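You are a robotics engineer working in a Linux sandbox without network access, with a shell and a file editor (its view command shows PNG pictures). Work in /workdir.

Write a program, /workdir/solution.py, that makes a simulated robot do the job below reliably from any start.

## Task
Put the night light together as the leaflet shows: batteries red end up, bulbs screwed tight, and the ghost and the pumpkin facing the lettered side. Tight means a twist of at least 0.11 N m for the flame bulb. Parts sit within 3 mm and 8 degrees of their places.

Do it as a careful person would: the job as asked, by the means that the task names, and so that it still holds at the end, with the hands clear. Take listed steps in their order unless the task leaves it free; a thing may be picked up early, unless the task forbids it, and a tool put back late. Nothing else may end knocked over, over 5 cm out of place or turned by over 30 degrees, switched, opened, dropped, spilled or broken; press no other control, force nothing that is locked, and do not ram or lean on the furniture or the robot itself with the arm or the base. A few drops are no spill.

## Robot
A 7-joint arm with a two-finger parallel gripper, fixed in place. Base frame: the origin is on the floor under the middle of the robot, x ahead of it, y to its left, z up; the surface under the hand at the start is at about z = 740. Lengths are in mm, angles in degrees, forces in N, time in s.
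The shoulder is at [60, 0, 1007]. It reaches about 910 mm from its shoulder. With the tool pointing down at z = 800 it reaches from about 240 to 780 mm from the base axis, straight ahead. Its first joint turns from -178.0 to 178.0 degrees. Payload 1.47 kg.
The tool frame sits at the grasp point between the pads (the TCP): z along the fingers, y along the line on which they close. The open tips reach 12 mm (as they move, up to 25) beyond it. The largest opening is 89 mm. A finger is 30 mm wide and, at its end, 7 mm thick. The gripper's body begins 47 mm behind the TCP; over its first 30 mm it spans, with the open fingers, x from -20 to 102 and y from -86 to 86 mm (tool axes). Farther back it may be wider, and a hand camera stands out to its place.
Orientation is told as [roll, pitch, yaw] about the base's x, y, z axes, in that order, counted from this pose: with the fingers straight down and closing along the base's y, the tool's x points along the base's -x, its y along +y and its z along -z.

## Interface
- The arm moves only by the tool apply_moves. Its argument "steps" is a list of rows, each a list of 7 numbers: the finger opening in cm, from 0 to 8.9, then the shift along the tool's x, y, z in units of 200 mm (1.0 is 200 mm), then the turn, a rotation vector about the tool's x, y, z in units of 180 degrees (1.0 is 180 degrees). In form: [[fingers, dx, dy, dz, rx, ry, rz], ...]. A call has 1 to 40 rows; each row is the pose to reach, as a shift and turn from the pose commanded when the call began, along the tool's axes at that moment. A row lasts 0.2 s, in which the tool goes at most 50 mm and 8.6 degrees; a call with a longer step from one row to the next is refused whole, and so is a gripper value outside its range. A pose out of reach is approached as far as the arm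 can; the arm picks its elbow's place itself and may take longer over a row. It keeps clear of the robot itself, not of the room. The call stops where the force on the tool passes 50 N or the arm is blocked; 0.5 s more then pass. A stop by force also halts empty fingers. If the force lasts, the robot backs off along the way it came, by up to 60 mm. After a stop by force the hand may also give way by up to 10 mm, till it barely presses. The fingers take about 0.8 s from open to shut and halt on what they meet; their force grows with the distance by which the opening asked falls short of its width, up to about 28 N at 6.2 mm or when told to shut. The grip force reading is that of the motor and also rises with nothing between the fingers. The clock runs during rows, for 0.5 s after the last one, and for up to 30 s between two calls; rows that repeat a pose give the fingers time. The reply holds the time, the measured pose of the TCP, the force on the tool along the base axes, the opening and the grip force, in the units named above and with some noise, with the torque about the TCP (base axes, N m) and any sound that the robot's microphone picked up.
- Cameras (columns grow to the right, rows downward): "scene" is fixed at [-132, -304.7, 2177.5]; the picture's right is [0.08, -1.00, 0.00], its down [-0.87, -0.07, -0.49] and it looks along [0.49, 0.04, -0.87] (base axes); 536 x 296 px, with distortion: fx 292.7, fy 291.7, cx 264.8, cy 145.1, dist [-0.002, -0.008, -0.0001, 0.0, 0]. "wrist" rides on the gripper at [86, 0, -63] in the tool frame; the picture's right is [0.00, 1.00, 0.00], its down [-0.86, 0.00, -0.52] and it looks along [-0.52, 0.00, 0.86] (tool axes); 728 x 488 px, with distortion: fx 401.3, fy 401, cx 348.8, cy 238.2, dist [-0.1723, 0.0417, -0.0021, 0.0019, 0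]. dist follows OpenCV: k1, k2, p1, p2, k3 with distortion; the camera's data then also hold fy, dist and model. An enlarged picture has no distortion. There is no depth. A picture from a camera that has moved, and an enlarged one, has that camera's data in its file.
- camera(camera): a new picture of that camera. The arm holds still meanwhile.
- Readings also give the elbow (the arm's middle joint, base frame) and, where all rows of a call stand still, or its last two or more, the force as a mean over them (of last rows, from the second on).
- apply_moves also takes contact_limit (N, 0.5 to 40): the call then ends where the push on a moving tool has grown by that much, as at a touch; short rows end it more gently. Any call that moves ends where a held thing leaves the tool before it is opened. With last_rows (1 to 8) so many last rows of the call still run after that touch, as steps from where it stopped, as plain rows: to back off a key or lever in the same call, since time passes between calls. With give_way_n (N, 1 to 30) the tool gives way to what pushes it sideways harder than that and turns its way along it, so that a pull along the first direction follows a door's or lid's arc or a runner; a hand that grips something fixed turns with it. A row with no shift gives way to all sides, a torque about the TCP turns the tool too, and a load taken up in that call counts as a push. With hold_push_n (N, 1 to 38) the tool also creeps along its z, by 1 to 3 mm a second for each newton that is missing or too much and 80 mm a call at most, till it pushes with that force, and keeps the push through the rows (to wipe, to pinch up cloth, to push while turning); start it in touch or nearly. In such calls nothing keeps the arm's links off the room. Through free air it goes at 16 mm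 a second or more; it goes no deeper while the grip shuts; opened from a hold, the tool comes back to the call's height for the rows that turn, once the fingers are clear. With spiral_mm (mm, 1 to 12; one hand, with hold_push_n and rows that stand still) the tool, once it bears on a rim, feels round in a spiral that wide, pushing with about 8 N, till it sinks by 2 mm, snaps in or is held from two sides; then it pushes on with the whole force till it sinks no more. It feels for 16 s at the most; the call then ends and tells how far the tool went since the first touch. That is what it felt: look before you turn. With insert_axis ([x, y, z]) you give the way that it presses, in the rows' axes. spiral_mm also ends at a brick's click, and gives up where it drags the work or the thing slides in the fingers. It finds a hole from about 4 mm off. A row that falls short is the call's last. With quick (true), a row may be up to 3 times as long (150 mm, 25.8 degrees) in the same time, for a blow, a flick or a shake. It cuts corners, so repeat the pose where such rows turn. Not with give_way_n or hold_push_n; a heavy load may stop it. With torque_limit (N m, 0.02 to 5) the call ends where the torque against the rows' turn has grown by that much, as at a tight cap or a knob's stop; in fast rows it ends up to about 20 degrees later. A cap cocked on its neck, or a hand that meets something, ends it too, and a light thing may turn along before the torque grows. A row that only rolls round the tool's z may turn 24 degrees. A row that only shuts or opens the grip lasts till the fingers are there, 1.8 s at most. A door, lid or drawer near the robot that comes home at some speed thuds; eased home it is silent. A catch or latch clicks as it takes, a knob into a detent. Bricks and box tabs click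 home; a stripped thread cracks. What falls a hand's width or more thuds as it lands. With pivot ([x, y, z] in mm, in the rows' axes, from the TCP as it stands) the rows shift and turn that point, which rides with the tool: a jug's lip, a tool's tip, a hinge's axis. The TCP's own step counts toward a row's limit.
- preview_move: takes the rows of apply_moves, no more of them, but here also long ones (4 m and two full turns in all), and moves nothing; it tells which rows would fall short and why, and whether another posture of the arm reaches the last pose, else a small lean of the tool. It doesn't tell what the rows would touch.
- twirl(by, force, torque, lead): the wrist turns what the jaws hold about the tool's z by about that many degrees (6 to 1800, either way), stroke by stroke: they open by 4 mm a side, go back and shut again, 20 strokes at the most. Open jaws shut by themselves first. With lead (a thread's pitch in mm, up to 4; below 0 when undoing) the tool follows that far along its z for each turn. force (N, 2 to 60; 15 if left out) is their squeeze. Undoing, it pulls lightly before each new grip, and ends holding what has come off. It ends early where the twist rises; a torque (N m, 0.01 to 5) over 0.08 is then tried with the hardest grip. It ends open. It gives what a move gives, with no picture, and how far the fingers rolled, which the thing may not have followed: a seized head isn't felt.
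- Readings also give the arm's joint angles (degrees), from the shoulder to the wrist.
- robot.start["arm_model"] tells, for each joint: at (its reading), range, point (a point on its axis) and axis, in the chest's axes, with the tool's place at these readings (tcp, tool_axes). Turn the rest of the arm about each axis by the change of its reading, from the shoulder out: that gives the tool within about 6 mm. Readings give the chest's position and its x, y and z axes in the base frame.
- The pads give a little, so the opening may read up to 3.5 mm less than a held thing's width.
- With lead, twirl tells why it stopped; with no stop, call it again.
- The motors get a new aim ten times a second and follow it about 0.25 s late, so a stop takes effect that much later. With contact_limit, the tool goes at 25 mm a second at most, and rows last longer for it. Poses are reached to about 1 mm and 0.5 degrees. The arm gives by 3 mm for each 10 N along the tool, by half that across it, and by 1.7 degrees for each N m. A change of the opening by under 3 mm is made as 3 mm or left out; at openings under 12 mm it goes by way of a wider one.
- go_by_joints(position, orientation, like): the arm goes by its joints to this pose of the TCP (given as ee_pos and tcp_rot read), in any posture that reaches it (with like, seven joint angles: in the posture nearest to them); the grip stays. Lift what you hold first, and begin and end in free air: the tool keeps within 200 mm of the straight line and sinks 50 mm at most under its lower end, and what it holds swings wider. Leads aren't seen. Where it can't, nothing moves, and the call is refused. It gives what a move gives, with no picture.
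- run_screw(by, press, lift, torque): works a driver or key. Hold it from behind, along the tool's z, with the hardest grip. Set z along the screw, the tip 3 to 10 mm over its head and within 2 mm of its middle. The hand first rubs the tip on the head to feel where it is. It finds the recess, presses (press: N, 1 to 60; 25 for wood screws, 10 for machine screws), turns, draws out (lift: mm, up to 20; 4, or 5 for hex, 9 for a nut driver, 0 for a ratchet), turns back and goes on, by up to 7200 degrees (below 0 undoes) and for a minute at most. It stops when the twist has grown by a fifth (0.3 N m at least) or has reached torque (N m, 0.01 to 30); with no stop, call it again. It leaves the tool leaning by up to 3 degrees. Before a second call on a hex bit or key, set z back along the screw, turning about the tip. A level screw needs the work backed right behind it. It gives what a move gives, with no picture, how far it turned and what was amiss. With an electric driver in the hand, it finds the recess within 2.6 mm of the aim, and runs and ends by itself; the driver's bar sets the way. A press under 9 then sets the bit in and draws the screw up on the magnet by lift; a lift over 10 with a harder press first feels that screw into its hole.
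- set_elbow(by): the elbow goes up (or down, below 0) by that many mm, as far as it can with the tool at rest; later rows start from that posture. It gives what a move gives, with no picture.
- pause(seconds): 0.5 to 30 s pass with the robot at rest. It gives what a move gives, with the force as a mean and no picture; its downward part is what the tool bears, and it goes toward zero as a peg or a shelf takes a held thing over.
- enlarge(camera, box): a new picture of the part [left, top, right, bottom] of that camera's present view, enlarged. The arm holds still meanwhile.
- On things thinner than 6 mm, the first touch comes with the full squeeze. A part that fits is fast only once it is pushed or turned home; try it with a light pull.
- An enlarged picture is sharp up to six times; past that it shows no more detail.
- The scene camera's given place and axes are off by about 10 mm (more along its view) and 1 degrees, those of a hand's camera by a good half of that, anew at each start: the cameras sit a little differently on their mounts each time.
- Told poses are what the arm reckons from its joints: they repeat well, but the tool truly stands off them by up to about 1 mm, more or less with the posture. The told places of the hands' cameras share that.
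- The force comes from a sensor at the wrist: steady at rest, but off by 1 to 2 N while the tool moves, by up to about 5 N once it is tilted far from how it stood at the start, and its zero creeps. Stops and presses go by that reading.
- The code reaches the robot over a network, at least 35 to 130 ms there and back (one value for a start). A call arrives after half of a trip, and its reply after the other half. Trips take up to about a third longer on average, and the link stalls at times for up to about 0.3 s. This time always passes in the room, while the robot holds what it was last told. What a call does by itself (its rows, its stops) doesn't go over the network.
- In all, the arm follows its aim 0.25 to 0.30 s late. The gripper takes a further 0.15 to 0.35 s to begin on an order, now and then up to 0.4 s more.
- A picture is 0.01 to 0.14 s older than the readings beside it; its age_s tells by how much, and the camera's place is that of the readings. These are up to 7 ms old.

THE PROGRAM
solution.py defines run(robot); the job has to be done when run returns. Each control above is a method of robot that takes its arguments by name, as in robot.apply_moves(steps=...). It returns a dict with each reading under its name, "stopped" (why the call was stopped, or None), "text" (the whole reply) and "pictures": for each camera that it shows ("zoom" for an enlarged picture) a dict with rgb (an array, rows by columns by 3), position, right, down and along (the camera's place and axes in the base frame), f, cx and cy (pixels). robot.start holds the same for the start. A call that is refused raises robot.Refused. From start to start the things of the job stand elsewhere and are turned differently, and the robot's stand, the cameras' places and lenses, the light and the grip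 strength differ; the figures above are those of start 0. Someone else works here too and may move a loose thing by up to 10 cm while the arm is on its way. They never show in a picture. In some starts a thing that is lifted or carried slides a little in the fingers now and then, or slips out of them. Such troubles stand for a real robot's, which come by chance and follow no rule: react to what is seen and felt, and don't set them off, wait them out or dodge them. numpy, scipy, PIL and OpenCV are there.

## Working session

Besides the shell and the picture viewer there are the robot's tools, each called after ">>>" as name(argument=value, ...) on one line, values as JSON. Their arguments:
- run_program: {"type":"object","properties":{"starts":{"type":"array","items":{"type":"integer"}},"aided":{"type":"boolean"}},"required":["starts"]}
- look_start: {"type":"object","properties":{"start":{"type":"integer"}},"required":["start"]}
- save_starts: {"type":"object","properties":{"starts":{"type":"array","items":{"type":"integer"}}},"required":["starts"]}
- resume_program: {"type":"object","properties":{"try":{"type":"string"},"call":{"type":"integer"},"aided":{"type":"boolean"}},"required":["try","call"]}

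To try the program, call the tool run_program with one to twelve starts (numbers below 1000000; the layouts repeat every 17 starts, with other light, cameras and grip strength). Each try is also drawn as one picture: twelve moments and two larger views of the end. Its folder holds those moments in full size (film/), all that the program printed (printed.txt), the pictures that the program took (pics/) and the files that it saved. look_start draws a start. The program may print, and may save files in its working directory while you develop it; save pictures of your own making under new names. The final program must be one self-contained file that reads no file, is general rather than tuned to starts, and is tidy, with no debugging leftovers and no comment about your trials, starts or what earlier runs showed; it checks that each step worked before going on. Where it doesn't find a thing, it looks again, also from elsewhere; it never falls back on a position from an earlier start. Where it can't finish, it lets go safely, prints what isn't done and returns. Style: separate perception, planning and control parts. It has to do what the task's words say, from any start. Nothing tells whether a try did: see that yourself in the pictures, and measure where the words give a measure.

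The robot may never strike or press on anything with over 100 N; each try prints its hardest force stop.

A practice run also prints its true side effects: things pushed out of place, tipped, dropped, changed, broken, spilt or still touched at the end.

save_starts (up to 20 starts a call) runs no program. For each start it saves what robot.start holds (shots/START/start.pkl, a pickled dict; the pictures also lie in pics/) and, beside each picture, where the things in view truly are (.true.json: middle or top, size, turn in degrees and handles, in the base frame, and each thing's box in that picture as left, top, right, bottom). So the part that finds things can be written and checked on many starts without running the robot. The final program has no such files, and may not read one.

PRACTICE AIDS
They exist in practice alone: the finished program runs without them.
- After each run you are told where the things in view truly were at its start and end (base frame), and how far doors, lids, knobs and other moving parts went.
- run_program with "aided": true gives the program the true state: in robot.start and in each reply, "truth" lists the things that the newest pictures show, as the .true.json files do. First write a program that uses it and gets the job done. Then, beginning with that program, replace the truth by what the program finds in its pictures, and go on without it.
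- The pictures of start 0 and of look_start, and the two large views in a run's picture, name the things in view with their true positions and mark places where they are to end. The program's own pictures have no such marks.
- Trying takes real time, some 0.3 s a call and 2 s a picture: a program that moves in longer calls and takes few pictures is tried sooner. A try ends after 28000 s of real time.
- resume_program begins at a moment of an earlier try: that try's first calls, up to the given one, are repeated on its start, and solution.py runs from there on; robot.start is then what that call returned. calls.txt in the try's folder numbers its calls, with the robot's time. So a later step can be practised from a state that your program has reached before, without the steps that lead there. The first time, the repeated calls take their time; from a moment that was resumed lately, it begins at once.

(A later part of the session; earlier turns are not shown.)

```bash
cd /workdir; cat src/k_hand.py src/l_mover.py src/m_scout.py src/n_job.py
```

```text
# =============================================================================
# Control
# =============================================================================

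def reported_pose(reply):
    turned = Rotation.from_euler("xyz", reply["tcp_rot"], degrees=True).as_matrix()
    return Pose(reply["ee_pos"], turned @ TOOL_DOWN)


def between(a, b, t):
    spin = Rotation.from_rotvec(t * turn_vector(a.R.T @ b.R), degrees=True).as_matrix()
    return Pose(a.p + t * (b.p - a.p), a.R @ spin)


class Hand:
    """Moves the tool and the fingers, and takes the pictures."""

    MAX_ROWS = 40

    def __init__(self, robot):
        self.robot, self.reply = robot, robot.start
        self.model = ArmModel(robot.start)
        self.asked_opening = 89.0
        self.calibration = Calibration()
        self.first_picture = robot.start["pictures"]["wrist"]
        self.told_mount = self.pose.inverse() @ self._view(self.first_picture).told

    @property
    def pose(self):
        return reported_pose(self.reply)

    @property
    def joints(self):
        return np.array(self.reply["joint angles"], float)

    @property
    def opening(self):
        return float(self.reply["opening"])

    @property
    def force(self):
        return np.array(self.reply["ft_force"], float)

    def send(self, poses, **options):
        """One call through these poses. Returns why it stopped, or None."""
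        base = self.pose
        rows = [[self.asked_opening / 10, *(base.local(pose.p) / 200),
                 *(turn_vector(base.R.T @ pose.R) / 180)] for pose in poses]
        self.reply = self.robot.apply_moves(steps=np.array(rows).tolist(), **options)
        short = [key for key in self.reply if key.startswith("out of reach")]
        return self.reply["stopped"] or (short[0] if short else None)

    def move(self, *waypoints, step=35.0, **options):
        """Goes straight from waypoint to waypoint. Returns why it stopped, or None."""
        poses = [self.pose]
        for goal in waypoints:
            start = poses[-1]
            count = int(np.ceil(max(np.linalg.norm(goal.p - start.p) / step, 1e-6,
                                    np.linalg.norm(turn_vector(start.R.T @ goal.R)) / 7.5)))
            poses += [between(start, goal, (i + 1) / count) for i in range(count)]
        poses = poses[1:]
        while poses:
            base = self.pose.R
            count = 1
            while (count < min(len(poses), self.MAX_ROWS)
                   and np.linalg.norm(turn_vector(base.T @ poses[count].R)) < 100):
                count += 1
            stopped = self.send(poses[:count], **options)
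            if stopped:
                return stopped
            poses = poses[count:]
        return None

    def set_fingers(self, opening):
        self.asked_opening = float(np.clip(opening, 0, 89))
        return self.send([self.pose] * 2)

    def go_by_joints(self, pose, joints):
        orientation = Rotation.from_matrix(pose.R @ TOOL_DOWN.T).as_euler("xyz", degrees=True)
        try:
            self.reply = self.robot.go_by_joints(position=pose.p.tolist(),
                                                 orientation=orientation.tolist(),
                                                 like=joints.tolist())
        except self.robot.Refused as refusal:
            return str(refusal)
        return self.reply["stopped"]

    def twirl(self, degrees, torque):
        """Screws what lies between the fingers. Returns whether the twist rose to the torque."""
        self.reply = self.robot.twirl(by=degrees, force=15, torque=torque,
                                      lead=float(np.sign(degrees)) * THREAD_PITCH)
        self.asked_opening = self.opening
        return "rose to the torque" in (self.reply["stopped"] or "")

    def _view(self, picture):
        return View(picture, self.pose, self.opening, self.calibration)

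    def look(self):
        return self._view(self.robot.camera(camera="wrist")["pictures"]["wrist"])

    def present_view(self):
        """The camera's geometry as it stands now, without a new picture."""
        view = self._view(self.first_picture)
        view.told = self.pose @ self.told_mount
        return view

    def look_at(self, points):
        """An enlarged picture that takes in these points."""
        view = self.present_view()
        pixels = np.clip(view.project(points), 0, view.size)
        low, high = pixels.min(axis=0), pixels.max(axis=0)
        half = view.size / 2 * np.clip(((high - low) / view.size).max(), 1 / 6, 1)
        middle = np.clip((low + high) / 2, half, view.size - half)
        box = np.r_[middle - half, middle + half].round().astype(int).tolist()
        return self._view(self.robot.enlarge(camera="wrist", box=box)["pictures"]["zoom"])


class Setback(Exception):
    """A step went otherwise than planned."""


class Mover:
    """Takes the hand about the desk, and watches over what it holds."""

    SQUEEZE = 8.0

    def __init__(self, hand, planner):
        self.hand, self.planner, self.world = hand, planner, planner.world

    def go(self, *waypoints, **options):
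        """Goes straight through these poses. Returns why it stopped, or None."""
        stopped = self.hand.move(*waypoints, **options)
        self._watch_load(stopped)
        return stopped

    def shift(self, by, **options):
        return self.go(self.hand.pose.shifted(by), **options)

    def _watch_load(self, stopped):
        hand, load = self.hand, self.world.load
        if load is None:
            return
        if stopped:
            hand.set_fingers(hand.asked_opening)
        load.pose = hand.pose @ load.held
        if hand.opening < hand.asked_opening + 1.5:
            self.world.lose(load)
            raise Setback(f"the {load.kind} slipped out of the fingers")

    def _fly(self, goal):
        """Goes over everything to above the goal. Returns whether the posture is as planned."""
        hand, load = self.hand, self.world.load
        cargo = np.zeros((0, 3)) if load is None else load.held(load.shape.cloud[::5])
        way, joints = self.planner.route(hand.pose, hand.joints, goal, hand.asked_opening, cargo)
        return not self.go(*way) and np.abs(hand.joints - joints).max() < 35

    def untwist(self, goal):
        """Brings the arm into its elbow-up posture for the goal, high in free air."""
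        self.go(self.planner.aloft(self.hand.pose)[0])
        self._watch_load(self.hand.go_by_joints(*self.planner.aloft(goal)))

    def travel(self, goal):
        """Goes to a pose in free air, coming down on it with care."""
        if not self._fly(goal):
            self.untwist(goal)
            self._fly(goal)
        above = self.hand.pose
        if not above.close_to(goal, 400, 10):
            raise Setback("the arm doesn't get there")
        stopped = self.go(goal, contact_limit=8) if not above.close_to(goal, 2, 1) else None
        if stopped and not self.hand.pose.close_to(goal, 4, 2):
            self.go(above)
            raise Setback("the way down is barred")

    def grip(self, grasp):
        """Goes from above to the grasp, and shuts the fingers on the thing."""
        hand, thing, tool = self.hand, grasp.thing, grasp.tool
        tool = tool.shifted(max(0.0, 1.5 - self.planner.floor_gap(tool, grasp.width)) * UP)
        hover = tool.shifted(HOVER * approach(tool))
        self.go(hover)
        stopped = (self.go(tool.shifted(8 * approach(tool)), step=4, contact_limit=4)
                   or self.go(tool, step=1.5, contact_limit=3))
        if hand.pose.close_to(tool, 4, 3):
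            if stopped:
                self.shift(1.0 * UP)
            hand.set_fingers(grasp.width - self.SQUEEZE)
            if abs(hand.opening + 0.7 - grasp.width) < 3.5:
                thing.held = hand.pose.inverse() @ thing.pose
                return
            hand.set_fingers(grasp.opening)
        self.go(hover, step=15)
        thing.misses += 1
        raise Setback(f"the fingers missed the {thing.kind}")

    def release(self):
        """Opens the fingers and draws them away."""
        self.world.load.held = None
        self.hand.set_fingers(self.hand.opening + 10)
        self.shift(HOVER * approach(self.hand.pose), step=15)


def surroundings(*clouds):
    """The corners of a box around these points, with a margin."""
    points = np.vstack(clouds)
    return grid_points(*np.transpose([points.min(axis=0) - 4, points.max(axis=0) + 4]))


class Scout:
    """Takes the camera about and keeps the world up to date."""

    def __init__(self, mover):
        self.mover, self.hand = mover, mover.hand
        self.planner, self.world = mover.planner, mover.world

    def _views_from(self, tools):
        views = []
        for tool in filter(None, tools):
            if self.world.load is None:
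                self.hand.asked_opening = 89.0
            try:
                self.mover.travel(tool)
            except Setback:
                continue
            views.append(self.hand.look())
        return views

    def overviews(self, targets, height=430.0):
        return self._views_from(self.planner.overview(target, self.hand.joints, height)
                                for target in targets)

    def _sweep(self, xs=(-390, -130, 130, 390), y=0, height=430.0):
        targets = self.world.mat(grid_points(xs, [y], [0]))
        backward = self.world.mat.local(self.hand.pose.p)[0] > 0
        return self.overviews(targets[::-1] if backward else targets, height)

    def _find_mat(self):
        first, views = self.hand.present_view(), []
        mat = find_mat([first])[0]
        spare = [500 * level(azimuth) + MAT_Z * UP for azimuth in (0, 50, -50, 100, -100)]
        for count, target in enumerate(spare[:1] + spare):
            target = mat.p if mat is not None and count < 2 else target
            if count == 0:
                self.mover.untwist(self.planner.overview(target, self.hand.joints, 520.0)
                                   or self.hand.pose)
            views += self.overviews([target], 520.0)
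            mat, whole = find_mat([first] + views)
            if whole:
                self.world.mat = mat
                return views
        raise Setback("the mat isn't found")

    def _find_fixtures(self, views, near_views=()):
        self.hand.calibration.mount_error = calibrate([*views, *near_views])
        world = self.world
        world.mat, world.stand = find_mat(views)[0], None
        world.leaflet = find_leaflet(views, world) or world.leaflet
        world.stand = find_stand([*views, *near_views], world)

    def survey(self):
        """Finds the mat, the leaflet, the stand and the parts, and calibrates the camera."""
        world = self.world
        views = self._find_mat() + self._sweep()
        self.hand.calibration.balance = white_balance(views)
        self._find_fixtures(views)
        if world.stand is None:
            views = self._sweep(height=480.0)
            self._find_fixtures(views)
        if world.stand is None:
            raise Setback("the stand isn't found")
        rough = world.stand
        near_views = self._views_from(self.planner.calibration_views(self.hand.joints))
        self._find_fixtures(views, near_views)
        if world.stand is None:
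            world.stand = rough
            self.recover_stand()
        find_parts(views + near_views, world)
        for thing in world.things:
            if thing.kind in FACES:
                read_face(views + near_views, world, thing)
                thing.face_known = False
        self.search([kind for kind in KINDS if kind != "cup"])

    def recover_stand(self):
        """Finds the stand again after it was moved."""
        for height in (400.0, 480.0, 340.0):
            pose = find_stand(self.overviews([self.world.stand.p], height), self.world)
            if pose is not None:
                return self.world.move_stand(pose)
        raise Setback("the stand isn't found")

    def _update(self, views, border):
        world = self.world
        world.move_stand(find_stand(views, world) or world.stand)
        for thing in vanished(views, world):
            world.lose(thing)
        find_parts(views, world, border)

    def search(self, kinds):
        """Looks ever wider, and from ever other places, while parts of these kinds are missing."""
        world = self.world

        def about_losses():
            spots = [[*(spot + side * world.mat.R[:, 0])[:2], MAT_Z]
                     for spot in world.losses[-2:] for side in (-70, 70)]
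            world.losses.clear()
            return self.overviews(np.array(spots), 380.0)

        looks = ((about_losses, 160), (self._sweep, 160),
                 (lambda: self._sweep((-480, -260, 0, 260, 480), 190, 380.0), 280),
                 (lambda: self._sweep((-560, -320, -100, 100, 320, 560), -60, 330.0), 280))
        for look, border in looks:
            if any(world.missing(kind) for kind in kinds):
                views = look()
                if views:
                    self._update(views, border)

    def close_view(self, target, cloud, azimuth=None):
        """An enlarged picture of these points, taken toward about this azimuth."""
        tool = (self.planner.close_view(target, self.hand.joints, azimuth)
                or self.planner.close_view(target, self.hand.joints))
        if tool is None:
            raise Setback("there is no place to look from")
        self.mover.travel(tool)
        return self.hand.look_at(surroundings(cloud))

    def find_face(self, thing):
        """Looks at a shade from the sides where its face may be, till it is seen."""
        views = []
        for _ in range(3):
            wider = thing.middle + 1.5 * (thing.cloud - thing.middle)
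            views.append(self.close_view(thing.middle, wider, heading(thing.pose.R[:, 1])))
            self.confirm(views[-1], thing)
            if read_face(views, self.world, thing):
                return

    def confirm(self, view, thing):
        """Updates the pose of a loose thing from a near view, or goes to find it."""
        if not relocate(view, self.world, thing):
            self.world.lose(thing)
            self.search([thing.kind])
            raise Setback(f"the {thing.kind} wasn't where it had been seen")


# =============================================================================
# The job
# =============================================================================

# The leaflet's order; the outer candles go first, as they are lower than the middle one.
STEPS = [*product(("collar", "battery", "bulb"), (0, 2, 1)),
         ("ghost", 0), ("corn", 2), ("pumpkin", 1)]
TUBE_NAMES = ("left", "middle", "right")
MOST_TRIES = 10
SEAT_TOLERANCE, FACE_TOLERANCE = 2.8, 5.0


class Assembler:
    """Puts the parts on their tubes, and checks each before it goes on."""

    def __init__(self, robot):
        self.hand, self.world = Hand(robot), World()
        self.planner = Planner(self.hand.model, self.world, self.hand.told_mount)
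        self.mover = Mover(self.hand, self.planner)
        self.scout = Scout(self.mover)

    def undone(self):
        return [(kind, tube) for kind, tube in STEPS
                if not any(thing.checked for thing in self.world.on_tube(tube, kind))]

    def assemble(self):
        """Does the steps in their order. A tube on which one fails gets no further parts."""
        barred = set()
        for kind, tube in self.undone():
            if tube not in barred and not self.complete(kind, tube):
                barred.add(tube)

    def review(self):
        """Checks the shades once more, now that all work about them is over."""
        for kind, tube in STEPS[-3:]:
            for shade in self.world.on_tube(tube, kind):
                shade.checked = False
                self.complete(kind, tube)

    def complete(self, kind, tube):
        for _ in range(MOST_TRIES):
            try:
                self.attempt(kind, tube)
                return True
            except Setback as setback:
                print(f"{kind}, {TUBE_NAMES[tube]} tube: {setback}")
        return False

    def attempt(self, kind, tube):
        """Takes this step on from wherever it stands."""
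        world, fresh = self.world, not self.world.on_tube(tube, kind)
        if world.load is not None:
            self.park(world.load)
        if fresh:
            self.fit(self.fetch(kind, tube), tube)
        thing = world.on_tube(tube, kind)[0]
        if not thing.tight:
            self.screw(thing)
        self.inspect(thing, from_here=fresh)
        thing.checked = True

    def fetch(self, kind, tube):
        """Returns a part of this kind, held so that it can go on the tube."""
        for _ in range(5):
            if not self.world.loose(kind):
                self.scout.search([kind])
            if not self.world.loose(kind):
                raise Setback("the part isn't found")
            for thing in self.world.loose(kind):
                if not thing.face_known:
                    self.scout.find_face(thing)
            grasp = self.planner.next_grasp(kind, tube)
            if grasp is None:
                self.world.lose(self.world.loose(kind)[0])
                self.scout.search([kind])
                raise Setback("the hand has no way to take the part")
            if self.take(grasp):
                if grasp.fitting:
                    return grasp.thing
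                self.park(grasp.thing)
        raise Setback("no good grasp was found")

    def take(self, grasp):
        """Looks at a thing from above and lifts it. Returns False if it calls for a new plan."""
        thing, planned, world = grasp.thing, grasp.tool, self.world
        self.hand.asked_opening = grasp.opening
        self.mover.travel(planned.shifted(HOVER * approach(planned)))
        view = self.hand.look()
        self.scout.confirm(view, thing)
        gone = vanished([view], world)
        for other in gone:
            world.lose(other)
        self.scout.search([other.kind for other in gone])
        if gone or not grasp.tool.close_to(planned, 7, 10):
            return False
        rise = 110 if world.perched(thing) else 50
        self.mover.grip(grasp)
        self.mover.shift(rise * UP, step=15)
        return True

    def check_grip(self, view, thing):
        if not find_in_hand(view, self.world, thing):
            raise Setback(f"the {thing.kind} doesn't sit well in the fingers")
        if thing.kind in FACES:
            read_face([view], self.world, thing)

    def park(self, thing):
        """Puts the held thing down on a free place of the mat."""
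        hand, goal = self.hand, self.planner.parking(thing, thing.held, self.hand.opening)[0]
        goal = goal or self.planner.any_place(thing)
        self.mover.travel(goal.shifted(50 * UP) @ thing.held.inverse())
        find_in_hand(hand.look(), self.world, thing)
        tool = goal @ thing.held.inverse()
        self.mover.go(tool.shifted(50 * UP))
        if not self.mover.go(tool.shifted(8 * UP), step=4, contact_limit=3):
            self.mover.go(tool.shifted(-12 * UP), step=1, contact_limit=2.5)
        self.mover.release()
        thing.parked = True

    def placed(self, thing, top, height):
        """The pose of a part on a tube's axis, turned no more than it must be."""
        return Pose(top.p + height * UP, top.R if thing.kind in FACES else thing.pose.upright().R)

    def bring(self, thing, tube):
        """Carries the held part to over its tube, and finds both there."""
        world, height = self.world, KINDS[thing.kind].heights[0] + 35
        for _ in range(4):
            goal = self.planner.fitting(thing, thing.held, self.hand.opening, tube,
                                        self.hand.joints)[0]
            if goal is None:
                break
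            self.mover.travel(Pose(world.tube_top(tube).p + height * UP, goal.R)
                              @ thing.held.inverse())
            view = self.hand.look()
            self.check_grip(view, thing)
            if not follow_stand(view, world):
                self.scout.recover_stand()
            elif thing.pose.close_to(self.placed(thing, world.tube_top(tube), height), 7, 8):
                return
        raise Setback(f"the {thing.kind} can't go on its tube in this grasp")

    def fit(self, thing, tube):
        """Puts the held part on its tube and lets go."""
        world, (entering, _, let_go, seated) = self.world, KINDS[thing.kind].heights
        for aside in np.array([(0, 0, 0), (0, 0, 0), (1.5, 0, 0), (-1.5, 0, 0)]):
            self.bring(thing, tube)
            top, gap = world.tube_top(tube), 25 if thing.kind == "collar" else 10
            self.mover.go(self.placed(thing, top, entering + gap) @ thing.held.inverse())
            view = self.hand.look_at(surroundings(thing.cloud, top(TUBE.cloud * [1, 1, 0.6])))
            self.check_grip(view, thing)
            top, share = find_candle([view], world, tube)
            aside = turn(UP, heading(top.p - view.eye)) @ aside
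            if share > 0.4 and self.lower(thing, top.shifted(aside)):
                self.mover.release()
                thing.tube, thing.pose = tube, self.placed(thing, top, seated if thing.tight else let_go)
                return
        raise Setback(f"the {thing.kind} doesn't go on")

    def lower(self, thing, top):
        """Feels the held part down onto a tube. If it doesn't engage, lifts it off again."""
        entering, engaged, _, _ = KINDS[thing.kind].heights
        tool = self.placed(thing, top, 0) @ thing.held.inverse()
        self.mover.go(tool.shifted((entering + 6) * UP))
        self.mover.go(tool.shifted((entering + 4) * UP))
        release, before = self.planner.release_height(thing, top), np.inf
        stopped = self.mover.go(tool.shifted(release * UP), step=1.5, contact_limit=4)
        while stopped and release + 2 < thing.pose.p[2] - top.p[2] < before - 0.7:
            before = thing.pose.p[2] - top.p[2]
            stopped = self.mover.shift((release - before) * UP, step=1.0, contact_limit=4)
        height = thing.pose.p[2] - top.p[2]
        if height > engaged:
            self.mover.shift((entering + 15 - height) * UP, step=8)
        return height <= engaged

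    def screw(self, bulb):
        """Takes a bulb that sits on its tube from above, and turns it tight."""
        hand, tool = self.hand, self.planner.screwing(bulb, self.hand.joints)
        if tool is None:
            raise Setback("the hand has no way to the bulb")
        hand.asked_opening, foot = 46.0, bulb.pose.p
        self.mover.travel(tool.shifted(50 * UP))
        self.locate(bulb, from_here=True)
        self.require(bulb, bulb.tilt < 6 and self.misfit(bulb)[2] < 9, "isn't on its thread")
        if not hand.pose.close_to(tool, 60, 3):
            self.mover.travel(tool.shifted(50 * UP))
        tool = tool.shifted(bulb.pose.p - foot)
        self.mover.go(tool.shifted(45 * UP))
        self.mover.go(tool, step=3, contact_limit=4)
        if hand.pose.close_to(tool, 3, 3):
            self.mover.go(tool)
            bulb.tight = any(hand.twirl(1440, TIGHTENING_TORQUE) for _ in range(3))
            hand.set_fingers(46.0)
        self.mover.shift(55 * UP, step=15)
        if not bulb.tight:
            raise Setback("the bulb didn't get tight")

    def misfit(self, thing):
        """How far a part is from its seat, in the stand's axes."""
        return self.world.tube_top(thing.tube).local(thing.pose.p) - KINDS[thing.kind].heights[3] * UP

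    def locate(self, thing, from_here):
        """Finds a part on its tube, and its face; if need be from several sides."""
        world, ahead = self.world, heading(self.world.stand.R[:, 1])
        for azimuth in [None] * from_here + [ahead, ahead + 40, ahead - 40]:
            top = world.tube_top(thing.tube)
            cloud = np.vstack([thing.cloud, top(TUBE.cloud)])
            view = (self.hand.look_at(surroundings(cloud)) if azimuth is None
                    else self.scout.close_view(thing.middle, cloud, azimuth))
            seen, share = find_candle([view], world, thing.tube)
            if share < 0.4:
                if azimuth is not None:
                    self.scout.recover_stand()
                continue
            world.move_stand(world.stand.shifted(seen.p - top.p))
            if find_on_tube(view, world, thing, seen) and (
                    thing.kind not in FACES or read_face([view], world, thing)):
                return
        if thing.kind in FACES and find_on_tube(view, world, thing, seen):
            thing.face_known = False
            self.require(thing, False, "doesn't show its face")
        world.lose(thing)
        raise Setback(f"the {thing.kind} isn't on its tube")

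    def require(self, thing, condition, otherwise):
        """Unless the condition holds, the part counts as loose again, to be fitted anew."""
        if not condition:
            thing.tube, thing.tight = None, thing.kind != "bulb"
            raise Setback(f"the {thing.kind} {otherwise}")

    def inspect(self, thing, from_here):
        """Checks that a part sits in its place, the right way round."""
        self.locate(thing, from_here)
        top, seated = self.world.tube_top(thing.tube), KINDS[thing.kind].heights[3]
        home = np.linalg.norm(self.misfit(thing)) < SEAT_TOLERANCE and thing.tilt < 6
        if thing.kind == "bulb" and not home:
            thing.tight = False
            raise Setback("the bulb isn't screwed home")
        self.require(thing, home, "isn't seated")
        if thing.kind in FACES:
            askew = wrap(heading(thing.pose.R[:, 1]) - heading(top.R[:, 1]))
            self.require(thing, abs(askew) <= FACE_TOLERANCE, f"is turned by {askew:.0f} degrees")
        thing.pose = self.placed(thing, top, seated)

    def withdraw(self):
        """Puts down whatever the hand still holds, and takes the hand clear."""
        for _ in range(3):
            try:
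                if self.world.load is not None:
                    self.park(self.world.load)
                self.mover.travel(self.planner.aloft(self.hand.pose)[0])
                return
            except Setback as setback:
                print(f"withdrawing: {setback}")


def run(robot):
    assembler = Assembler(robot)
    try:
        assembler.scout.survey()
        assembler.assemble()
        assembler.review()
    except (Setback, robot.Refused) as trouble:
        print(f"Giving up: {trouble}")
    assembler.withdraw()
    undone = [f"{kind} on the {TUBE_NAMES[tube]} tube" for kind, tube in assembler.undone()]
    print("Not done: " + ", ".join(undone) if undone else "The night light is put together.")
```

```bash
cd /workdir; cat dev/trace.py dev/replay.py dev/data.py dev/t_cal.py; ls runs
```

```text
# ---- development tracing ----
import pickle, time, traceback
np.set_printoptions(suppress=True,precision=1,linewidth=200)
_L=open('dev.log','w'); _S={'n':0,'A':None,'t0':time.time(),'truth':None}; _SNAP=[]
def log(*a):
    A=_S['A']; print('%4d %5.0fs'%(_S['n'],A.hand.reply['clock'] if A else 0),*a,file=_L,flush=True)
_print=print
def print(*a,**k):
    if 'file' not in k: log('PRINT',*a)
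    _print(*a,**k)
class _Robot:
    def __init__(s,r): s._r=r; s.start=r.start; s.Refused=r.Refused
    def __getattr__(s,k):
        f=getattr(s._r,k)
        def g(**kw):
            _S['n']+=1
            try: r=f(**kw)
            except s.Refused as e: _S['n']-=_S.get('uncount',0); log('REFUSED',k,str(e)[:150]); raise
            if r.get('truth'): _S['truth']=r['truth']
            st=r.get('stopped'); snd=[(a,b) for a,b in r.items() if 'sound' in a or 'heard' in a]
            if st or snd: log('  stop',k,(st or '')[:90],r.get('ft_force'),snd or '')
            return r
        return g
def _pl(x):
    if isinstance(x,Pose): return ('P',x.p,x.R)
    if isinstance(x,Thing): return ('T',{k:_pl(v) for k,v in x.__dict__.items() if k!='shape'})
    if isinstance(x,list): return [_pl(v) for v in x]
    return x
def _state():
    A=_S['A']; return dict(n=_S['n'],world={k:_pl(v) for k,v in A.world.__dict__.items()},mount=_pl(A.hand.calibration.mount_error),balance=A.hand.calibration.balance,asked=A.hand.asked_opening,joints=A.hand.joints,tool=_pl(A.hand.pose),opening=A.hand.opening)
_view0=Hand._view
def _view(self,p):
    v=_view0(self,p)
    if _S['A'] and p is not self.first_picture: _SNAP.append(dict(_state(),pic={k:x for k,x in p.items() if k!='rgb'}))
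    return v
Hand._view=_view
NAMES={'collar':'drip collar','battery':'battery','bulb':'flame bulb','ghost':'ghost shade','pumpkin':'pumpkin shade','corn':'candy corn shade'}
def _terr(t):
    T=[x for x in _S['truth'] or [] if x['name']==NAMES.get(t.kind)]
    if not T: return ''
    x=min(T,key=lambda x:np.linalg.norm(x['centre']-t.middle)); return 'err %s tilt %.0f/%.0f'%(t.middle-x['centre'],t.tilt,x['tilt'])+(' yaw %.0f'%wrap(heading(t.pose.R[:,0])-x['yaw']) if t.kind in FACES else '')
def _wrapf(name,after,before=None,cls=None):
    f=getattr(cls,name) if cls else globals()[name]
    def g(*a,**k):
        b=before(*a,**k) if before else None
        r=f(*a,**k); after(r,b,*a); return r
    setattr(cls,name,g) if cls else globals().__setitem__(name,g)
_fo=fit_outline
def fit_outline(*a,**k):
    r=_fo(*a,**k); _S['share']=round(r[1],2); return r
def _pitch(h):
    e=h.R.T@UP; y=h.R.T@EY; return np.degrees(np.arctan2(e@np.cross(y,UP),-e[2]))
_wrapf('relocate',lambda r,b,v,w,t:log(' relocate',t.kind,r,_S['share'],t.pose.p-b.p,_terr(t)),lambda v,w,t:t.pose)
_wrapf('find_in_hand',lambda r,b,v,w,t:log(' in_hand',r,_S['share'],t.held.p-b.p,'%.1f'%angle_between(t.held.axis,b.axis)),lambda v,w,t:t.held)
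_wrapf('follow_stand',lambda r,b,v,w:log(' stand',r,_S['share'],w.stand.p-b.p),lambda v,w:w.stand)
_wrapf('find_candle',lambda r,b,v,w,i:log(' candle',round(r[1],2),r[0].p-w.tube_top(i).p))
_wrapf('find_on_tube',lambda r,b,v,w,t,top:log(' on_tube',t.kind,r,_S['share'],top.local(t.pose.p),_terr(t)))
_wrapf('read_face',lambda r,b,v,w,t:log(' face',t.kind,r,'%.0f'%wrap(heading(t.pose.R[:,0])-heading(b.R[:,0])),_terr(t)),lambda v,w,t:t.pose)
_wrapf('find_stand',lambda r,b,v,w:log(' find_stand',len(v),_S.get('share'),r and (r.p,round(heading(r.R[:,0]),1))))
_wrapf('vanished',lambda r,b,v,w:r and log(' vanished',[(t.kind,t.middle) for t in r]))
_wrapf('find_parts',lambda r,b,v,w,*a:log(' parts',len(v),[(t.kind,w.mat.local(t.middle)[:2].round().tolist(),round(t.tilt)) for t in w.things if t not in b and t.kind!='cup'],'missing',[k for k in KINDS if w.missing(k)]),lambda v,w,*a:list(w.things))
_wrapf('calibrate',lambda r,b,v:log(' calibrate',len(v),r.p,turn_vector(r.R)))
_wrapf('next_grasp',lambda g,b,s,k,i:log('GRASP',k,i,g and (g.thing.kind,'fit' if g.fitting else 'PARK','cost %.1f lean %.0f pitch %.0f'%(g.cost,angle_between(g.tool.axis,-UP),_pitch(g.held)),g.thing.middle)),cls=Planner)
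_wrapf('grip',lambda r,b,s,g:log(' grip',s.hand.opening,s.hand.reply['grasp_force'],s.hand.pose.p-g.tool.p,s.hand.joints),cls=Mover)
_wrapf('untwist',lambda r,b,s,g:log(' untwist',b,s.hand.joints),lambda s,g:s.hand.joints,cls=Mover)
_wrapf('lower',lambda r,b,s,t,top:log(' lower',r,top.local(t.pose.p),s.hand.force,s.hand.joints),cls=Assembler)
_wrapf('twirl',lambda r,b,s,*a:log(' twirl',r,s.reply.get('fingers rolled'),s.pose.p-b.p),lambda s,*a:s.pose,cls=Hand)
_STATES=[]
_wrapf('attempt',lambda *a:None,lambda s,k,i:(_STATES.append(_state()),log('STEP',k,i,'real %.0f cpu %.0f'%(time.time()-_S['t0'],time.process_time()))),cls=Assembler)
_init=Assembler.__init__
def _ainit(s,r): _init(s,r); _S['A']=s
Assembler.__init__=_ainit
_run=run
def run(robot):
    try: _run(_Robot(robot))
    except Exception: log(traceback.format_exc()); raise
    finally:
        pickle.dump(dict(snaps=_SNAP,states=_STATES,start={k:v for k,v in robot.start.items() if k!='pictures'}),open('snap.pkl','wb')); log('END real %.0f'%(time.time()-_S['t0']))
exec(open('/workdir/dev/tools.py').read())
def unpl(x):
    if isinstance(x,tuple) and x and isinstance(x[0],str) and x[0]=='P': return Pose(x[1],x[2])
    if isinstance(x,tuple) and x and isinstance(x[0],str) and x[0]=='T':
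        t=Thing(x[1]['kind'],None); t.__dict__.update({k:unpl(v) for k,v in x[1].items()}); return t
    if isinstance(x,list): return [unpl(v) for v in x]
    return x
_C={}
def snaps(run):
    if run not in _C: _C[run]=pickle.load(open(glob.glob(f'/workdir/runs/{run}*/snap.pkl')[0],'rb'))
    return _C[run]
def world_of(s):
    W=World(); W.__dict__.update({k:unpl(v) for k,v in s['world'].items()}); return W
def snap(run,n,final=False):
    S=snaps(run)['snaps']; s=[x for x in S if x['n']==n][0]; c=S[-1] if final else s
    f=sorted((f for f in glob.glob(f'/workdir/runs/{run}*/pics/*.png') if 'scene' not in f),key=lambda f:int(os.path.basename(f).split('_')[0]))[1+[x['n'] for x in S].index(n)]
    C=Calibration(); C.mount_error=unpl(c['mount']); C.balance=c['balance']
    return View(dict(s['pic'],rgb=cv2.imread(f)[...,::-1]),unpl(s['tool']),s['opening'],C),world_of(s)
def planner(run,W):
    st=snaps(run)['start']; m=ArmModel(st); v=snap(run,snaps(run)['snaps'][0]['n'])[0]
    return Planner(m,W,v.tool.inverse()@v.told)
def label(im,t): cv2.putText(im,str(t),(5,25),0,.8,(255,255,0),2); return im
exec(open('/workdir/dev/tools.py').read())
RUNS=['011_start0','012_start1','011_start3','012_start4','012_start5','012_start7','012_start11','012_start12','012_start14','012_start15','012_start16']
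KIND={'drip collar':'collar','battery':'battery','flame bulb':'bulb','ghost shade':'ghost','pumpkin shade':'pumpkin','candy corn shade':'corn'}
def loadx(run):
    out=[];T=None
    for tag,d,k in pickle.load(open(f'/workdir/runs/{run}/log.pkl','rb')):
        if tag=='truth': T=k['t']; continue
        v=View.__new__(View); v.__dict__={a:(Pose(b['p'],b['R']) if isinstance(b,dict) and 'R' in b else b) for a,b in d.items()}; out.append((tag,v,k))
    C=Calibration()
    for t,v,k in out: v.calibration=C; v.__dict__.pop('camera',0)
    c=f'/workdir/runs/{run}/mount.pkl'
    if os.path.exists(c): p,R=pickle.load(open(c,'rb')); E=Pose(p,R)
    else:
        E=calibrate([v for t,v,k in out if t!='close']); pickle.dump((E.p,E.R),open(c,'wb'))
    C.mount_error=E; C.balance=white_balance([v for t,v,k in out if t in('survey','find')])
    return out,T,E
def true_things(V,T,run):
    c=f'/workdir/runs/{run}/things.pkl'
    if os.path.exists(c): return [(k,Pose(p,R),q) for k,p,R,q in pickle.load(open(c,'rb'))]
    out=[]
    views=[v for t,v,k in V]
    for t in T:
        if t['name'] not in KIND: continue
        kind=KIND[t['name']]; sh=SHAPES[kind]; C=np.array(t['centre']); best=None
        if any(k==kind and np.linalg.norm(P(sh.middle)-C)<10 for k,P,q in out): continue
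        for d in ([0] if t['tilt']==0 else np.arange(0,360,90) if t['tilt']>60 else np.arange(0,360,45)):
            R=turn(UP,t['yaw']+d)@turn(EY,t['tilt'])@turn(UP,-d if t['tilt']<60 else 0); P0=Pose(C-R@sh.middle,R)
            P,q=fit_outline(views,[(sh,Pose())],P0,lambda p:np.r_[(p(sh.middle)-C)/1.0,(p.axis-P0.axis)/.03],spans=(2,1))
            if best is None or q>best[2]: best=(kind,P,q)
        out.append(best)
    pickle.dump([(k,P.p,P.R,q) for k,P,q in out],open(c,'wb')); return out
def true_world(V,T,run):
    W=World(); g=lambda n:[t for t in T if n in t['name']][0]
    s=g('stand'); W.stand=Pose([*s['centre'][:2],746],turn(UP,s['yaw']))
    s=g('board'); W.mat=Pose([*s['centre'][:2],746],turn(UP,s['yaw']))
    if any('leaflet' in t['name'] for t in T): s=g('leaflet'); W.leaflet=Pose([*s['centre'][:2],740],turn(UP,s['yaw']))@Pose([0,-96.5,0])
    W.things=[Thing(k,P) for k,P,q in true_things(V,T,run)]
    return W
exec(open('/workdir/dev/data.py').read()); exec(open('/workdir/dev/replay.py').read().split('\n',1)[1])
import time
LAY={int(r.split('start')[1]):r for r in RUNS}
def dataset(r):
    if r in RUNS:
        V,T,E=loadx(r); vs=[v for t,v,k in V if t in('find','survey','cal')]; tests=[(v,KIND[k['t']['name']],np.array(k['t']['centre'])) for t,v,k in V if t=='close' and k['t']['name'] in KIND]
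        TW=true_world(V,T,r); tests=[(v,min(TW.loose(k),key=lambda t:np.linalg.norm(t.middle-c)),c) for v,k,c in tests]
        return vs,tests,TW,E
    n=int(r.split('start')[1])%17; V,T,_=loadx(LAY[n]); TW=true_world(V,T,LAY[n]); S=snaps(r); n0=S['states'][0]['n']
    allv=[(s['n'],snap(r,s['n'],True)) for s in S['snaps']]; C=allv[0][1][0].calibration; E=C.mount_error
    for _,(v,W) in allv: v.calibration=C
    tests=[]
    for k,(v,W) in allv:
        if k>n0 and W.load is None:
            for t in TW.things:
                if np.linalg.norm(v.eye-t.middle)<230 and v.framed(v.project(t.middle),60) and any(np.linalg.norm(x.middle-t.middle)<12 for x in W.loose(t.kind)):
                    tests.append((v,t,min((np.array(x['centre']) for x in T),key=lambda c:np.linalg.norm(c-t.middle))))
    return [v for k,(v,W) in allv if k<=n0],tests,TW,E
def score(tests):
    e=[]
    for v,t,c in tests:
        P,q=fit_outline([v],t.body,t.pose,near(t.pose,8.,.01),spans=(8,4,2,1))
        if q>.7: e.append(P(t.shape.middle)-c)
    e=np.array(e); return 'n%d z%.1f rms%.1f'%(len(e),np.median(e[:,2]),np.sqrt(np.median((e**2).sum(1))))
ALL=['015_start4','015_start14','015_start11','015_start1']+RUNS
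for r in ALL[int(sys.argv[1])::2]:
    vs,tests,TW,E=dataset(r); C=vs[0].calibration; o=[r,'old',score(tests)]
    for FW,OW in eval(sys.argv[2]):
        W=World(); W.mat=TW.mat; W.stand=TW.stand@Pose([5,-6,0],turn(UP,1.5)); C.mount_error=Pose(); t0=time.time(); q=calibrate(vs,W)
        o+=['|',FW,OW,'q%.2f'%q,C.mount_error.p.round(1),score(tests),(W.stand.p-TW.stand.p)[:2].round(1)]
    print(*o,'%.0fs'%(time.time()-t0),flush=True)
002_start1
003_start2
004_start9
005_start9
006_start10
007_start10
008_start10
009_start10
010_start10
011_start0
011_start3
012_start1
012_start11
012_start12
012_start14
012_start15
012_start16
012_start4
012_start5
012_start7
013_start11
014_start10
015_start1
015_start11
015_start14
015_start4
```

```bash
cd /workdir; cat dev/tools.py; cat runs/015_start14/dev.log | cut -c1-190 | head -150
```

```text
import sys,glob,pickle,os
np_src=''.join(open(f).read() for f in sorted(glob.glob('/workdir/src/*.py')))
exec(compile(np_src,'solution_src','exec'))
np.set_printoptions(suppress=True,precision=2,linewidth=170)
def draw(view,body,pose,others=(),im=None,col=(255,0,255),sc=1):
    im=cv2.resize(view.rgb,None,fx=sc,fy=sc) if im is None else im
    e=Edges(view,body,pose,others,1.0)
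    if len(e.points)==0: return im
    g,w=e.match(pose,0.4)
    for u,gg,ww in zip(view.project(e.start),g,w):
        ok=abs(gg)<max(.45,e.pixel) and ww>.05
        cv2.circle(im,tuple(int(x) for x in ((u+.5)*sc-.5)*16),int(16*1.3),col if ok else (0,255,255),-1,cv2.LINE_AA,4)
    return im
def mont(ims,cols,sc=1,out='/tmp/a.png',size=(728,488)):
    w,h=int(size[0]*sc),int(size[1]*sc); W=np.zeros((h*((len(ims)+cols-1)//cols),w*cols,3),np.uint8)
    for i,im in enumerate(ims):
        k=min(w/im.shape[1],h/im.shape[0]); im=cv2.resize(im,(int(im.shape[1]*k),int(im.shape[0]*k)),interpolation=cv2.INTER_AREA)
        W[i//cols*h:i//cols*h+im.shape[0],i%cols*w:i%cols*w+im.shape[1]]=im
    cv2.imwrite(out,W[...,::-1])
def load(run):
    out=[]
    for tag,d,k in pickle.load(open(glob.glob(f'/workdir/runs/{run}*/log.pkl')[0],'rb')):
        v=View.__new__(View); v.__dict__={a:(Pose(b['p'],b['R']) if isinstance(b,dict) and 'R' in b else b) for a,b in d.items()}; out.append((tag,v,k))
    return out
   2     5s  untwist [  70.9  -23.1  -37.   119.4  -13.9   79.8 -141.4] [ 22.9 -22.9  -0.1 131.8  -0.4  38.    0.6]
  14    22s  untwist [ 21.8 -31.1  46.4 131.3  15.9  40.1  13.8] [ 69.8 -21.    5.2 128.8 -18.2  43.4  37.9]
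  16    23s  calibrate 5 [ 2.7  4.7 48.9] [ 0.1  0.  -0. ]
  16    23s  find_stand 5 0.29 None
  23    38s  untwist [ 79.4 -19.6 -65.4 109.6   0.5  50.8 -37. ] [  7.1  -9.9  -2.4 116.9  26.8  50.2 -56.4]
  27    42s  calibrate 4 [ 3.7 -0.4  0.7] [0.9 0.  0. ]
  27    42s  find_stand 4 0.89 (array([629.4, 286.4, 747.5]), np.float64(117.7))
  38    64s  calibrate 9 [ 3.1  3.6 -0.7] [ 0. -0.  0.]
  38    64s  find_stand 9 0.91 (array([622.5, 279.8, 745.7]), np.float64(117.8))
  38    64s  parts 9 [('pumpkin', [49.0, -94.0], 0), ('collar', [-200.0, 23.0], 0), ('ghost', [325.0, 149.0], 1), ('collar', [-285.0, -0.0], 0), ('corn', [242.0, -9.0], 0), ('bulb', [241.0, 
  38    64s  face pumpkin False -32 err [-1.3  1.1 -0.1] tilt 0/0 yaw -58
  38    64s  face ghost False -139 err [-1.   2.2 -1. ] tilt 1/0 yaw 0
  38    64s STEP collar 0 real 98 cpu 32
  38    64s GRASP collar 0 ('collar', 'fit', 'cost 1.3 lean 0 pitch -0', array([408.3, 382.3, 754.9]))
  43    97s  relocate collar True 0.85 [-0.6  0.3 -1. ] err [-2.3  1.6 -1.1] tilt 0/0
  47   106s  grip 31.6 16.8 [ 0.2  0.1 -0.3] [ 51.7  25.5  -4.1 117.2   3.1  37.7 123.3]
  51   111s  in_hand True 0.84 [-1.   0.7  0. ] 1.8
  51   111s  stand True 0.92 [-0.1 -0.2 -0.1]
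  53   113s  in_hand True 0.9 [-0.3  0.1  0.3] 0.2
  53   113s  candle 0.96 [-0.   0.1  0.6]
  56   114s   stop apply_moves stopped in row 7: the force on the tool changed by as much as was asked; the commanded pos [-0.2, -0.1, 0.3] 
  58   118s   stop apply_moves stopped in row 5: the force on the tool changed by as much as was asked; the commanded pos [-0.2, 0.0, 0.6] 
  60   121s  lower False [-0.3  0.3 15. ] [ 0.   0.  -0.6] [ 30.3  38.1 -15.7  76.2   9.4  68.1 123.9]
  63   123s  in_hand True 0.87 [-0.1 -0.2 -0.5] 2.3
  63   123s  stand True 0.9 [-0.   0.1 -0.1]
  65   124s  in_hand True 0.91 [0.1 0.1 0.7] 0.2
  65   124s  candle 0.96 [-0.  -0.2  0.6]
  68   126s   stop apply_moves stopped in row 8: the force on the tool changed by as much as was asked; the commanded pos [2.8, 2.8, -2.0] 
  70   130s   stop apply_moves stopped in row 29: the force on the tool changed by as much as was asked; the commanded po [2.1, 2.0, -1.0] 
  72   137s   stop apply_moves stopped in row 12: the force on the tool changed by as much as was asked; the commanded po [1.4, 1.7, -1.5] 
  74   145s  lower True [  1.1  -0.3 -61.8] [0.2 3.  0.2] [ 30.3  45.  -15.1  77.4   9.9  62.1 124.7]
  77   148s  candle 0.92 [-0.1 -0.4 -0. ]
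  77   148s  on_tube collar True 0.97 [ -0.4  -0.5 -61.1] err [-1.   1.3  0.1] tilt 0/0
  77   148s STEP collar 2 real 245 cpu 35
  77   148s GRASP collar 2 ('collar', 'fit', 'cost 1.3 lean 0 pitch 0', array([330.1, 422.9, 754.6]))
  80   156s  relocate collar True 0.84 [-0.7 -0.3 -0.5] err [-2.5  1.6 -0.9] tilt 0/0
  84   164s  grip 32.3 21.6 [0.  0.3 0.5] [ 55.1  23.    2.5 121.1  -2.1  36.2 111.8]
  88   170s  in_hand True 0.89 [-1.3  0.6  0.9] 1.3
  88   170s  stand True 0.95 [-0.5  0.2 -0.1]
  90   171s  in_hand True 0.95 [-0.1 -0.2 -0.2] 0.3
  90   171s  candle 0.96 [ 0.  -0.7  0.8]
  93   172s   stop apply_moves stopped in row 14: the force on the tool changed by as much as was asked; the commanded po [2.0, 2.2, -1.0] 
  95   177s   stop apply_moves stopped in row 12: the force on the tool changed by as much as was asked; the commanded po [0.3, 1.1, -0.6] 
  97   189s  lower True [ -0.4   0.5 -61.8] [ 0.  -0.4 -0.3] [ 40.7  41.3  -8.9  83.    5.4  57.3 131.2]
 100   192s  candle 0.88 [-0.6 -0.6  0.3]
 100   192s  on_tube collar True 0.98 [ -0.1  -0.6 -61.2] err [-2.2  2.2  0.1] tilt 0/0
 100   192s STEP collar 1 real 324 cpu 37
 100   192s GRASP collar 1 ('collar', 'fit', 'cost 1.4 lean 4 pitch -0', array([164. , 418. , 752.7]))
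 105   208s  relocate collar True 0.77 [ 0.5 -0.3  1. ] err [-1.4 -0.1 -1.3] tilt 3/0
 109   217s  grip 32.1 16.4 [ 0.1 -0.1  0.6] [ 53.2  12.9  21.1 138.7  -4.8  27.8 -31.9]
 110   217s   stop apply_moves stopped in row 4: the held thing left the tool; the commanded pose is now the measured one [0.5, -0.7, -0.4] 
 111   220s PRINT collar, middle tube: the collar slipped out of the fingers
 111   220s STEP collar 1 real 353 cpu 38
 114   227s  untwist [ 48.  -36.9  42.7 143.1   5.1  39.7  39.9] [ 88.8 -28.4   7.  132.5 -24.6  54.7  59.2]
 118   230s  find_stand 2 0.97 (array([622.7, 277.9, 745.8]), np.float64(117.0))
 118   230s  parts 2 [('collar', [-403.0, -115.0], 4)] missing []
 118   230s GRASP collar 1 ('collar', 'fit', 'cost 1.3 lean 4 pitch -0', array([165.1, 418. , 753. ]))
 121   238s  relocate collar True 0.86 [ 0.3 -1.   2. ] err [-0.7  0.6  0. ] tilt 0/0
 125   247s  grip 31.6 16.9 [-0.4  0.3  0.4] [108.3  15.  -31.3 136.6  14.6  31.6 -40. ]
 129   259s  untwist [ 57.7  41.7 -48.1  75.6  31.   76.  -47.7] [ 29.8  -3.4  -3.3  99.7  -0.1  83.6 -30.7]
 132   262s  in_hand True 0.95 [-1.5 -0.7  1.5] 0.9
 132   262s  stand True 0.81 [-0.4  1.2  0. ]
 134   263s  in_hand True 0.97 [-0.3 -0.3  0.2] 0.3
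 134   263s  candle 0.97 [0.2 0.4 0.3]
 137   265s   stop apply_moves stopped in row 8: the force on the tool changed by as much as was asked; the commanded pos [-0.1, -0.3, -0.3] 
 139   269s   stop apply_moves stopped in row 5: the force on the tool changed by as much as was asked; the commanded pos [-0.3, -0.6, -0.2] 
 141   272s  lower False [ 0.2 -0.1 14.7] [ 0.1 -0.3 -0.3] [ 25.6  32.5   1.   80.1  -0.2  66.1 -30.7]
 143   274s  in_hand True 0.93 [-0.   0.1 -0.4] 0.9
 143   274s  stand True 0.82 [ 0.  -0.   0.1]
 145   276s  in_hand True 0.97 [-0.6  0.3  0.6] 0.1
 145   276s  candle 0.96 [0.2 0.2 0.6]
 148   278s   stop apply_moves stopped in row 8: the force on the tool changed by as much as was asked; the commanded pos [0.2, 0.1, -0.1] 
 150   281s   stop apply_moves stopped in row 11: the force on the tool changed by as much as was asked; the commanded po [-0.2, -1.0, -0.5] 
 152   285s   stop apply_moves stopped in row 5: the force on the tool changed by as much as was asked; the commanded pos [-0.5, -1.4, -0.5] 
 154   288s   stop apply_moves stopped in row 18: the force on the tool changed by as much as was asked; the commanded po [-0.5, -0.9, 0.3] 
 156   301s  lower True [ -0.6   0.8 -62.5] [ 0.2 -0.2 -0.1] [ 24.8  36.1   1.9  87.4  -0.6  54.4 -32.1]
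 159   304s  candle 0.93 [0.3 0.5 0.1]
 159   304s  on_tube collar True 0.96 [  0.4  -0.5 -61. ] err [-1.2  2.2  0.6] tilt 0/0
 159   304s STEP battery 0 real 529 cpu 42
 159   304s GRASP battery 0 ('battery', 'fit', 'cost 0.1 lean 0 pitch 0', array([143.8, 502.9, 765.1]))
 163   317s  untwist [ 45.8  12.9  36.9 113.1  -8.9  56.8 -96.1] [  77.4   -3.5    2.9   99.9    0.5   83.6 -102.7]
 166   321s  relocate battery True 0.56 [-0.4 -0.  -0.2] err [-1.7  0.8 -0.1] tilt 0/0
 170   330s  grip 14.0 20.5 [ 0.2 -0.8  0.3] [  79.1   21.4    1.5  119.    -0.9   39.8 -101.4]
 174   337s  in_hand True 0.73 [0.5 0.1 0.2] 0.7
 174   337s  stand True 0.79 [0.3 0.  0. ]
 176   339s  in_hand True 0.9 [ 0.3 -0.3  0.2] 1.0
 176   339s  candle 0.88 [0.3 0.2 0.6]
 179   347s  lower True [ -0.6  -0.3 -33.1] [ 0.1 -0.3 -0.6] [  37.5   39.7  -26.    79.9   18.1   64.3 -111.2]
 182   350s  candle 0.91 [ 0.5 -0.3  0.3]
 182   350s  on_tube battery True 0.98 [  0.2   0.1 -42.4] err [-1.2  2.   1.8] tilt 1/0
 182   350s STEP battery 2 real 587 cpu 45
 182   350s GRASP battery 2 ('battery', 'fit', 'cost 0.1 lean 0 pitch -0', array([390.2, 254.5, 771. ]))
 185   357s  relocate battery True 0.76 [-0.4  0.3 -0.1] err [-1.1  1.6 -0.1] tilt 0/0
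 189   365s  grip 14.0 20.1 [ 0.  -0.1  0.7] [ 67.    7.4 -29.  139.3   5.9  34.6 -35.2]
 193   370s  in_hand True 0.86 [-2.   0.6  2.3] 2.8
 193   370s  stand True 0.86 [-0.7  0.3 -0.2]
 195   372s  in_hand True 0.87 [-0.2  0.1  0.8] 0.8
 195   372s  candle 0.98 [-0.1 -0.3  0.8]
 198   375s   stop apply_moves stopped in row 9: the force on the tool changed by as much as was asked; the commanded pos [0.1, -0.5, 0.5] 
 200   378s   stop apply_moves stopped in row 4: the force on the tool changed by as much as was asked; the commanded pos [0.2, -0.3, 0.6] 
 202   382s  lower False [ 0.7 -0.8 15. ] [ 0.3 -0.2 -0.1] [ 50.2  41.3 -25.6  67.5  15.7  77.8 -40. ]
 205   384s  in_hand True 0.82 [-0.3 -0.   0.5] 0.5
 205   384s  stand True 0.89 [ 0.1 -0.  -0.1]
 207   386s  in_hand True 0.87 [ 0.6 -0.1 -0.1] 0.4
 207   386s  candle 0.99 [ 0.1 -0.   0.8]
 210   389s   stop apply_moves stopped in row 18: the force on the tool changed by as much as was asked; the commanded po [0.3, -0.6, -0.3] 
 212   394s   stop apply_moves stopped in row 5: the force on the tool changed by as much as was asked; the commanded pos [0.2, -0.8, -0.3] 
 213   397s  lower True [ -1.1   0.8 -21.5] [-1.2 -2.7  0.6] [ 49.2  41.2 -21.6  72.9  11.9  71.3 -53.1]
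 216   400s  candle 1.0 [ 0.1 -0.4 -0. ]
 216   400s  on_tube battery True 0.82 [  0.   -0.1 -43.9] err [-0.3  1.6 -0. ] tilt 1/0
 216   400s STEP battery 1 real 675 cpu 47
 216   400s GRASP battery 1 ('battery', 'PARK', 'cost 2.7 lean 2 pitch -90', array([500.1, 531.8, 746.4]))
 219   410s  relocate battery True 0.66 [ 0.3  1.5 -0.2] err [-1.   1.8  0.5] tilt 89/90
 223   418s  grip 13.2 18.8 [-0.6  0.2  1.1] [ 62.4  59.9 -21.4  61.2  20.9  61.6  -3.3]
 228   431s  in_hand True 0.98 [-0.4  0.3  1.1] 0.2
 231   435s   stop apply_moves stopped in row 11: the force on the tool changed by as much as was asked; the commanded po [0.5, -0.6, 0.8] 
 234   442s GRASP battery 1 ('battery', 'fit', 'cost 4.9 lean 60 pitch 30', array([270.7, 410.8, 752.8]))
 238   454s  relocate battery True 0.79 [ 3.2  3.6 -0.8] err [-1.1  0.5 -0.6] tilt 89/90
 242   463s  grip 13.6 19.9 [ 0.4 -0.7  0.7] [105.6  41.6 -20.3 107.4 -39.5  70.4 143.2]
 247   475s  untwist [ 56.2  15.8 -38.  110.4  45.9  40.2 112.1] [ 21.7  -9.9  -1.8 116.3  23.1  51.1 131.1]
 249   477s  in_hand True 0.81 [0.9 1.5 2.1] 1.2
 249   477s  stand True 0.74 [-0.8  1.4 -0.7]
 251   478s  in_hand True 0.93 [-0.1 -0.8 -0.1] 1.0
 251   478s  candle 0.9 [0.5 0.  0.6]
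 254   486s  lower True [  0.2   0.7 -32.5] [ 0.5 -0.5  0.5] [ 20.   18.4   2.4 114.5  41.6  27.3 110.4]
 257   489s  candle 0.93 [0.9 1.1 0.5]
 257   489s  on_tube battery True 0.97 [ -0.2   0.1 -43.8] err [-1.3  2.5 -0.2] tilt 2/0
 257   489s STEP bulb 0 real 795 cpu 53
 257   489s GRASP bulb 0 ('bulb', 'fit', 'cost 3.0 lean 39 pitch 50', array([661.2,   5.7, 761.5]))
 262   504s  relocate bulb True 1.0 [2.4 0.9 0.6] err [-0.4  2.7  0.3] tilt 89/90
 266   513s  grip 30.4 21.9 [-0.2  0.4  0.1] [ -20.    64.    20.6   55.7   11.    87.7 -131.4]
 271   524s  in_hand True 0.86 [-1.4 -0.1  1.1] 1.1
 271   524s  stand True 0.66 [-0.6 -1.3  0.2]
 273   526s  in_hand True 0.91 [ 0.   0.4 -0.1] 0.3
 273   526s  candle 0.81 [-0.3  0.4 -0.2]
 276   530s  lower True [-0.5  0.6 -6.2] [-0.9 -2.9  0.9] [-0.5 61.3  4.4 50.3 40.8 94.2 58.1]
 281   540s  candle 0.92 [ 0.5 -0.9  1.1]
 281   540s  on_tube bulb True 0.96 [ 0.4  0.  -6.4] err [-0.2  1.7  0.4] tilt 0/0
 285   610s  twirl False 1060.0 [-0.8 -1.4 -5.9]
 286   610s   stop twirl the twist at the wrist rose to the torque asked for [0.4, -0.9, 0.5] 
 286   631s  twirl True 11.0 [-0.4  0.2  0.4]
 289   633s  candle 0.91 [ 0.3 -0.   0.2]
 289   633s  on_tube bulb True 0.96 [  0.4   0.1 -12.5] err [0.  1.6 0.5] tilt 0/0
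 289   633s STEP bulb 2 real 1044 cpu 56
 289   633s GRASP bulb 2 ('bulb', 'fit', 'cost 5.3 lean 10 pitch 80', array([631.9,  97.2, 761.5]))
 293   643s  relocate bulb True 0.86 [ 2.8 -0.6 -0.4] err [-1.3  1.5 -0.8] tilt 90/90
 297   652s  grip 30.4 22.1 [ 0.  -0.1 -0.5] [ 23.2  37.5 -14.   97.   -1.1  50.3 112.6]
 303   671s  in_hand True 0.91 [0.8 1.  0.3] 0.2
 303   671s  stand True 0.67 [ 0.2 -0.6 -0.8]
 305   672s  in_hand True 0.94 [ 0.6 -0.4  0.3] 0.1
```

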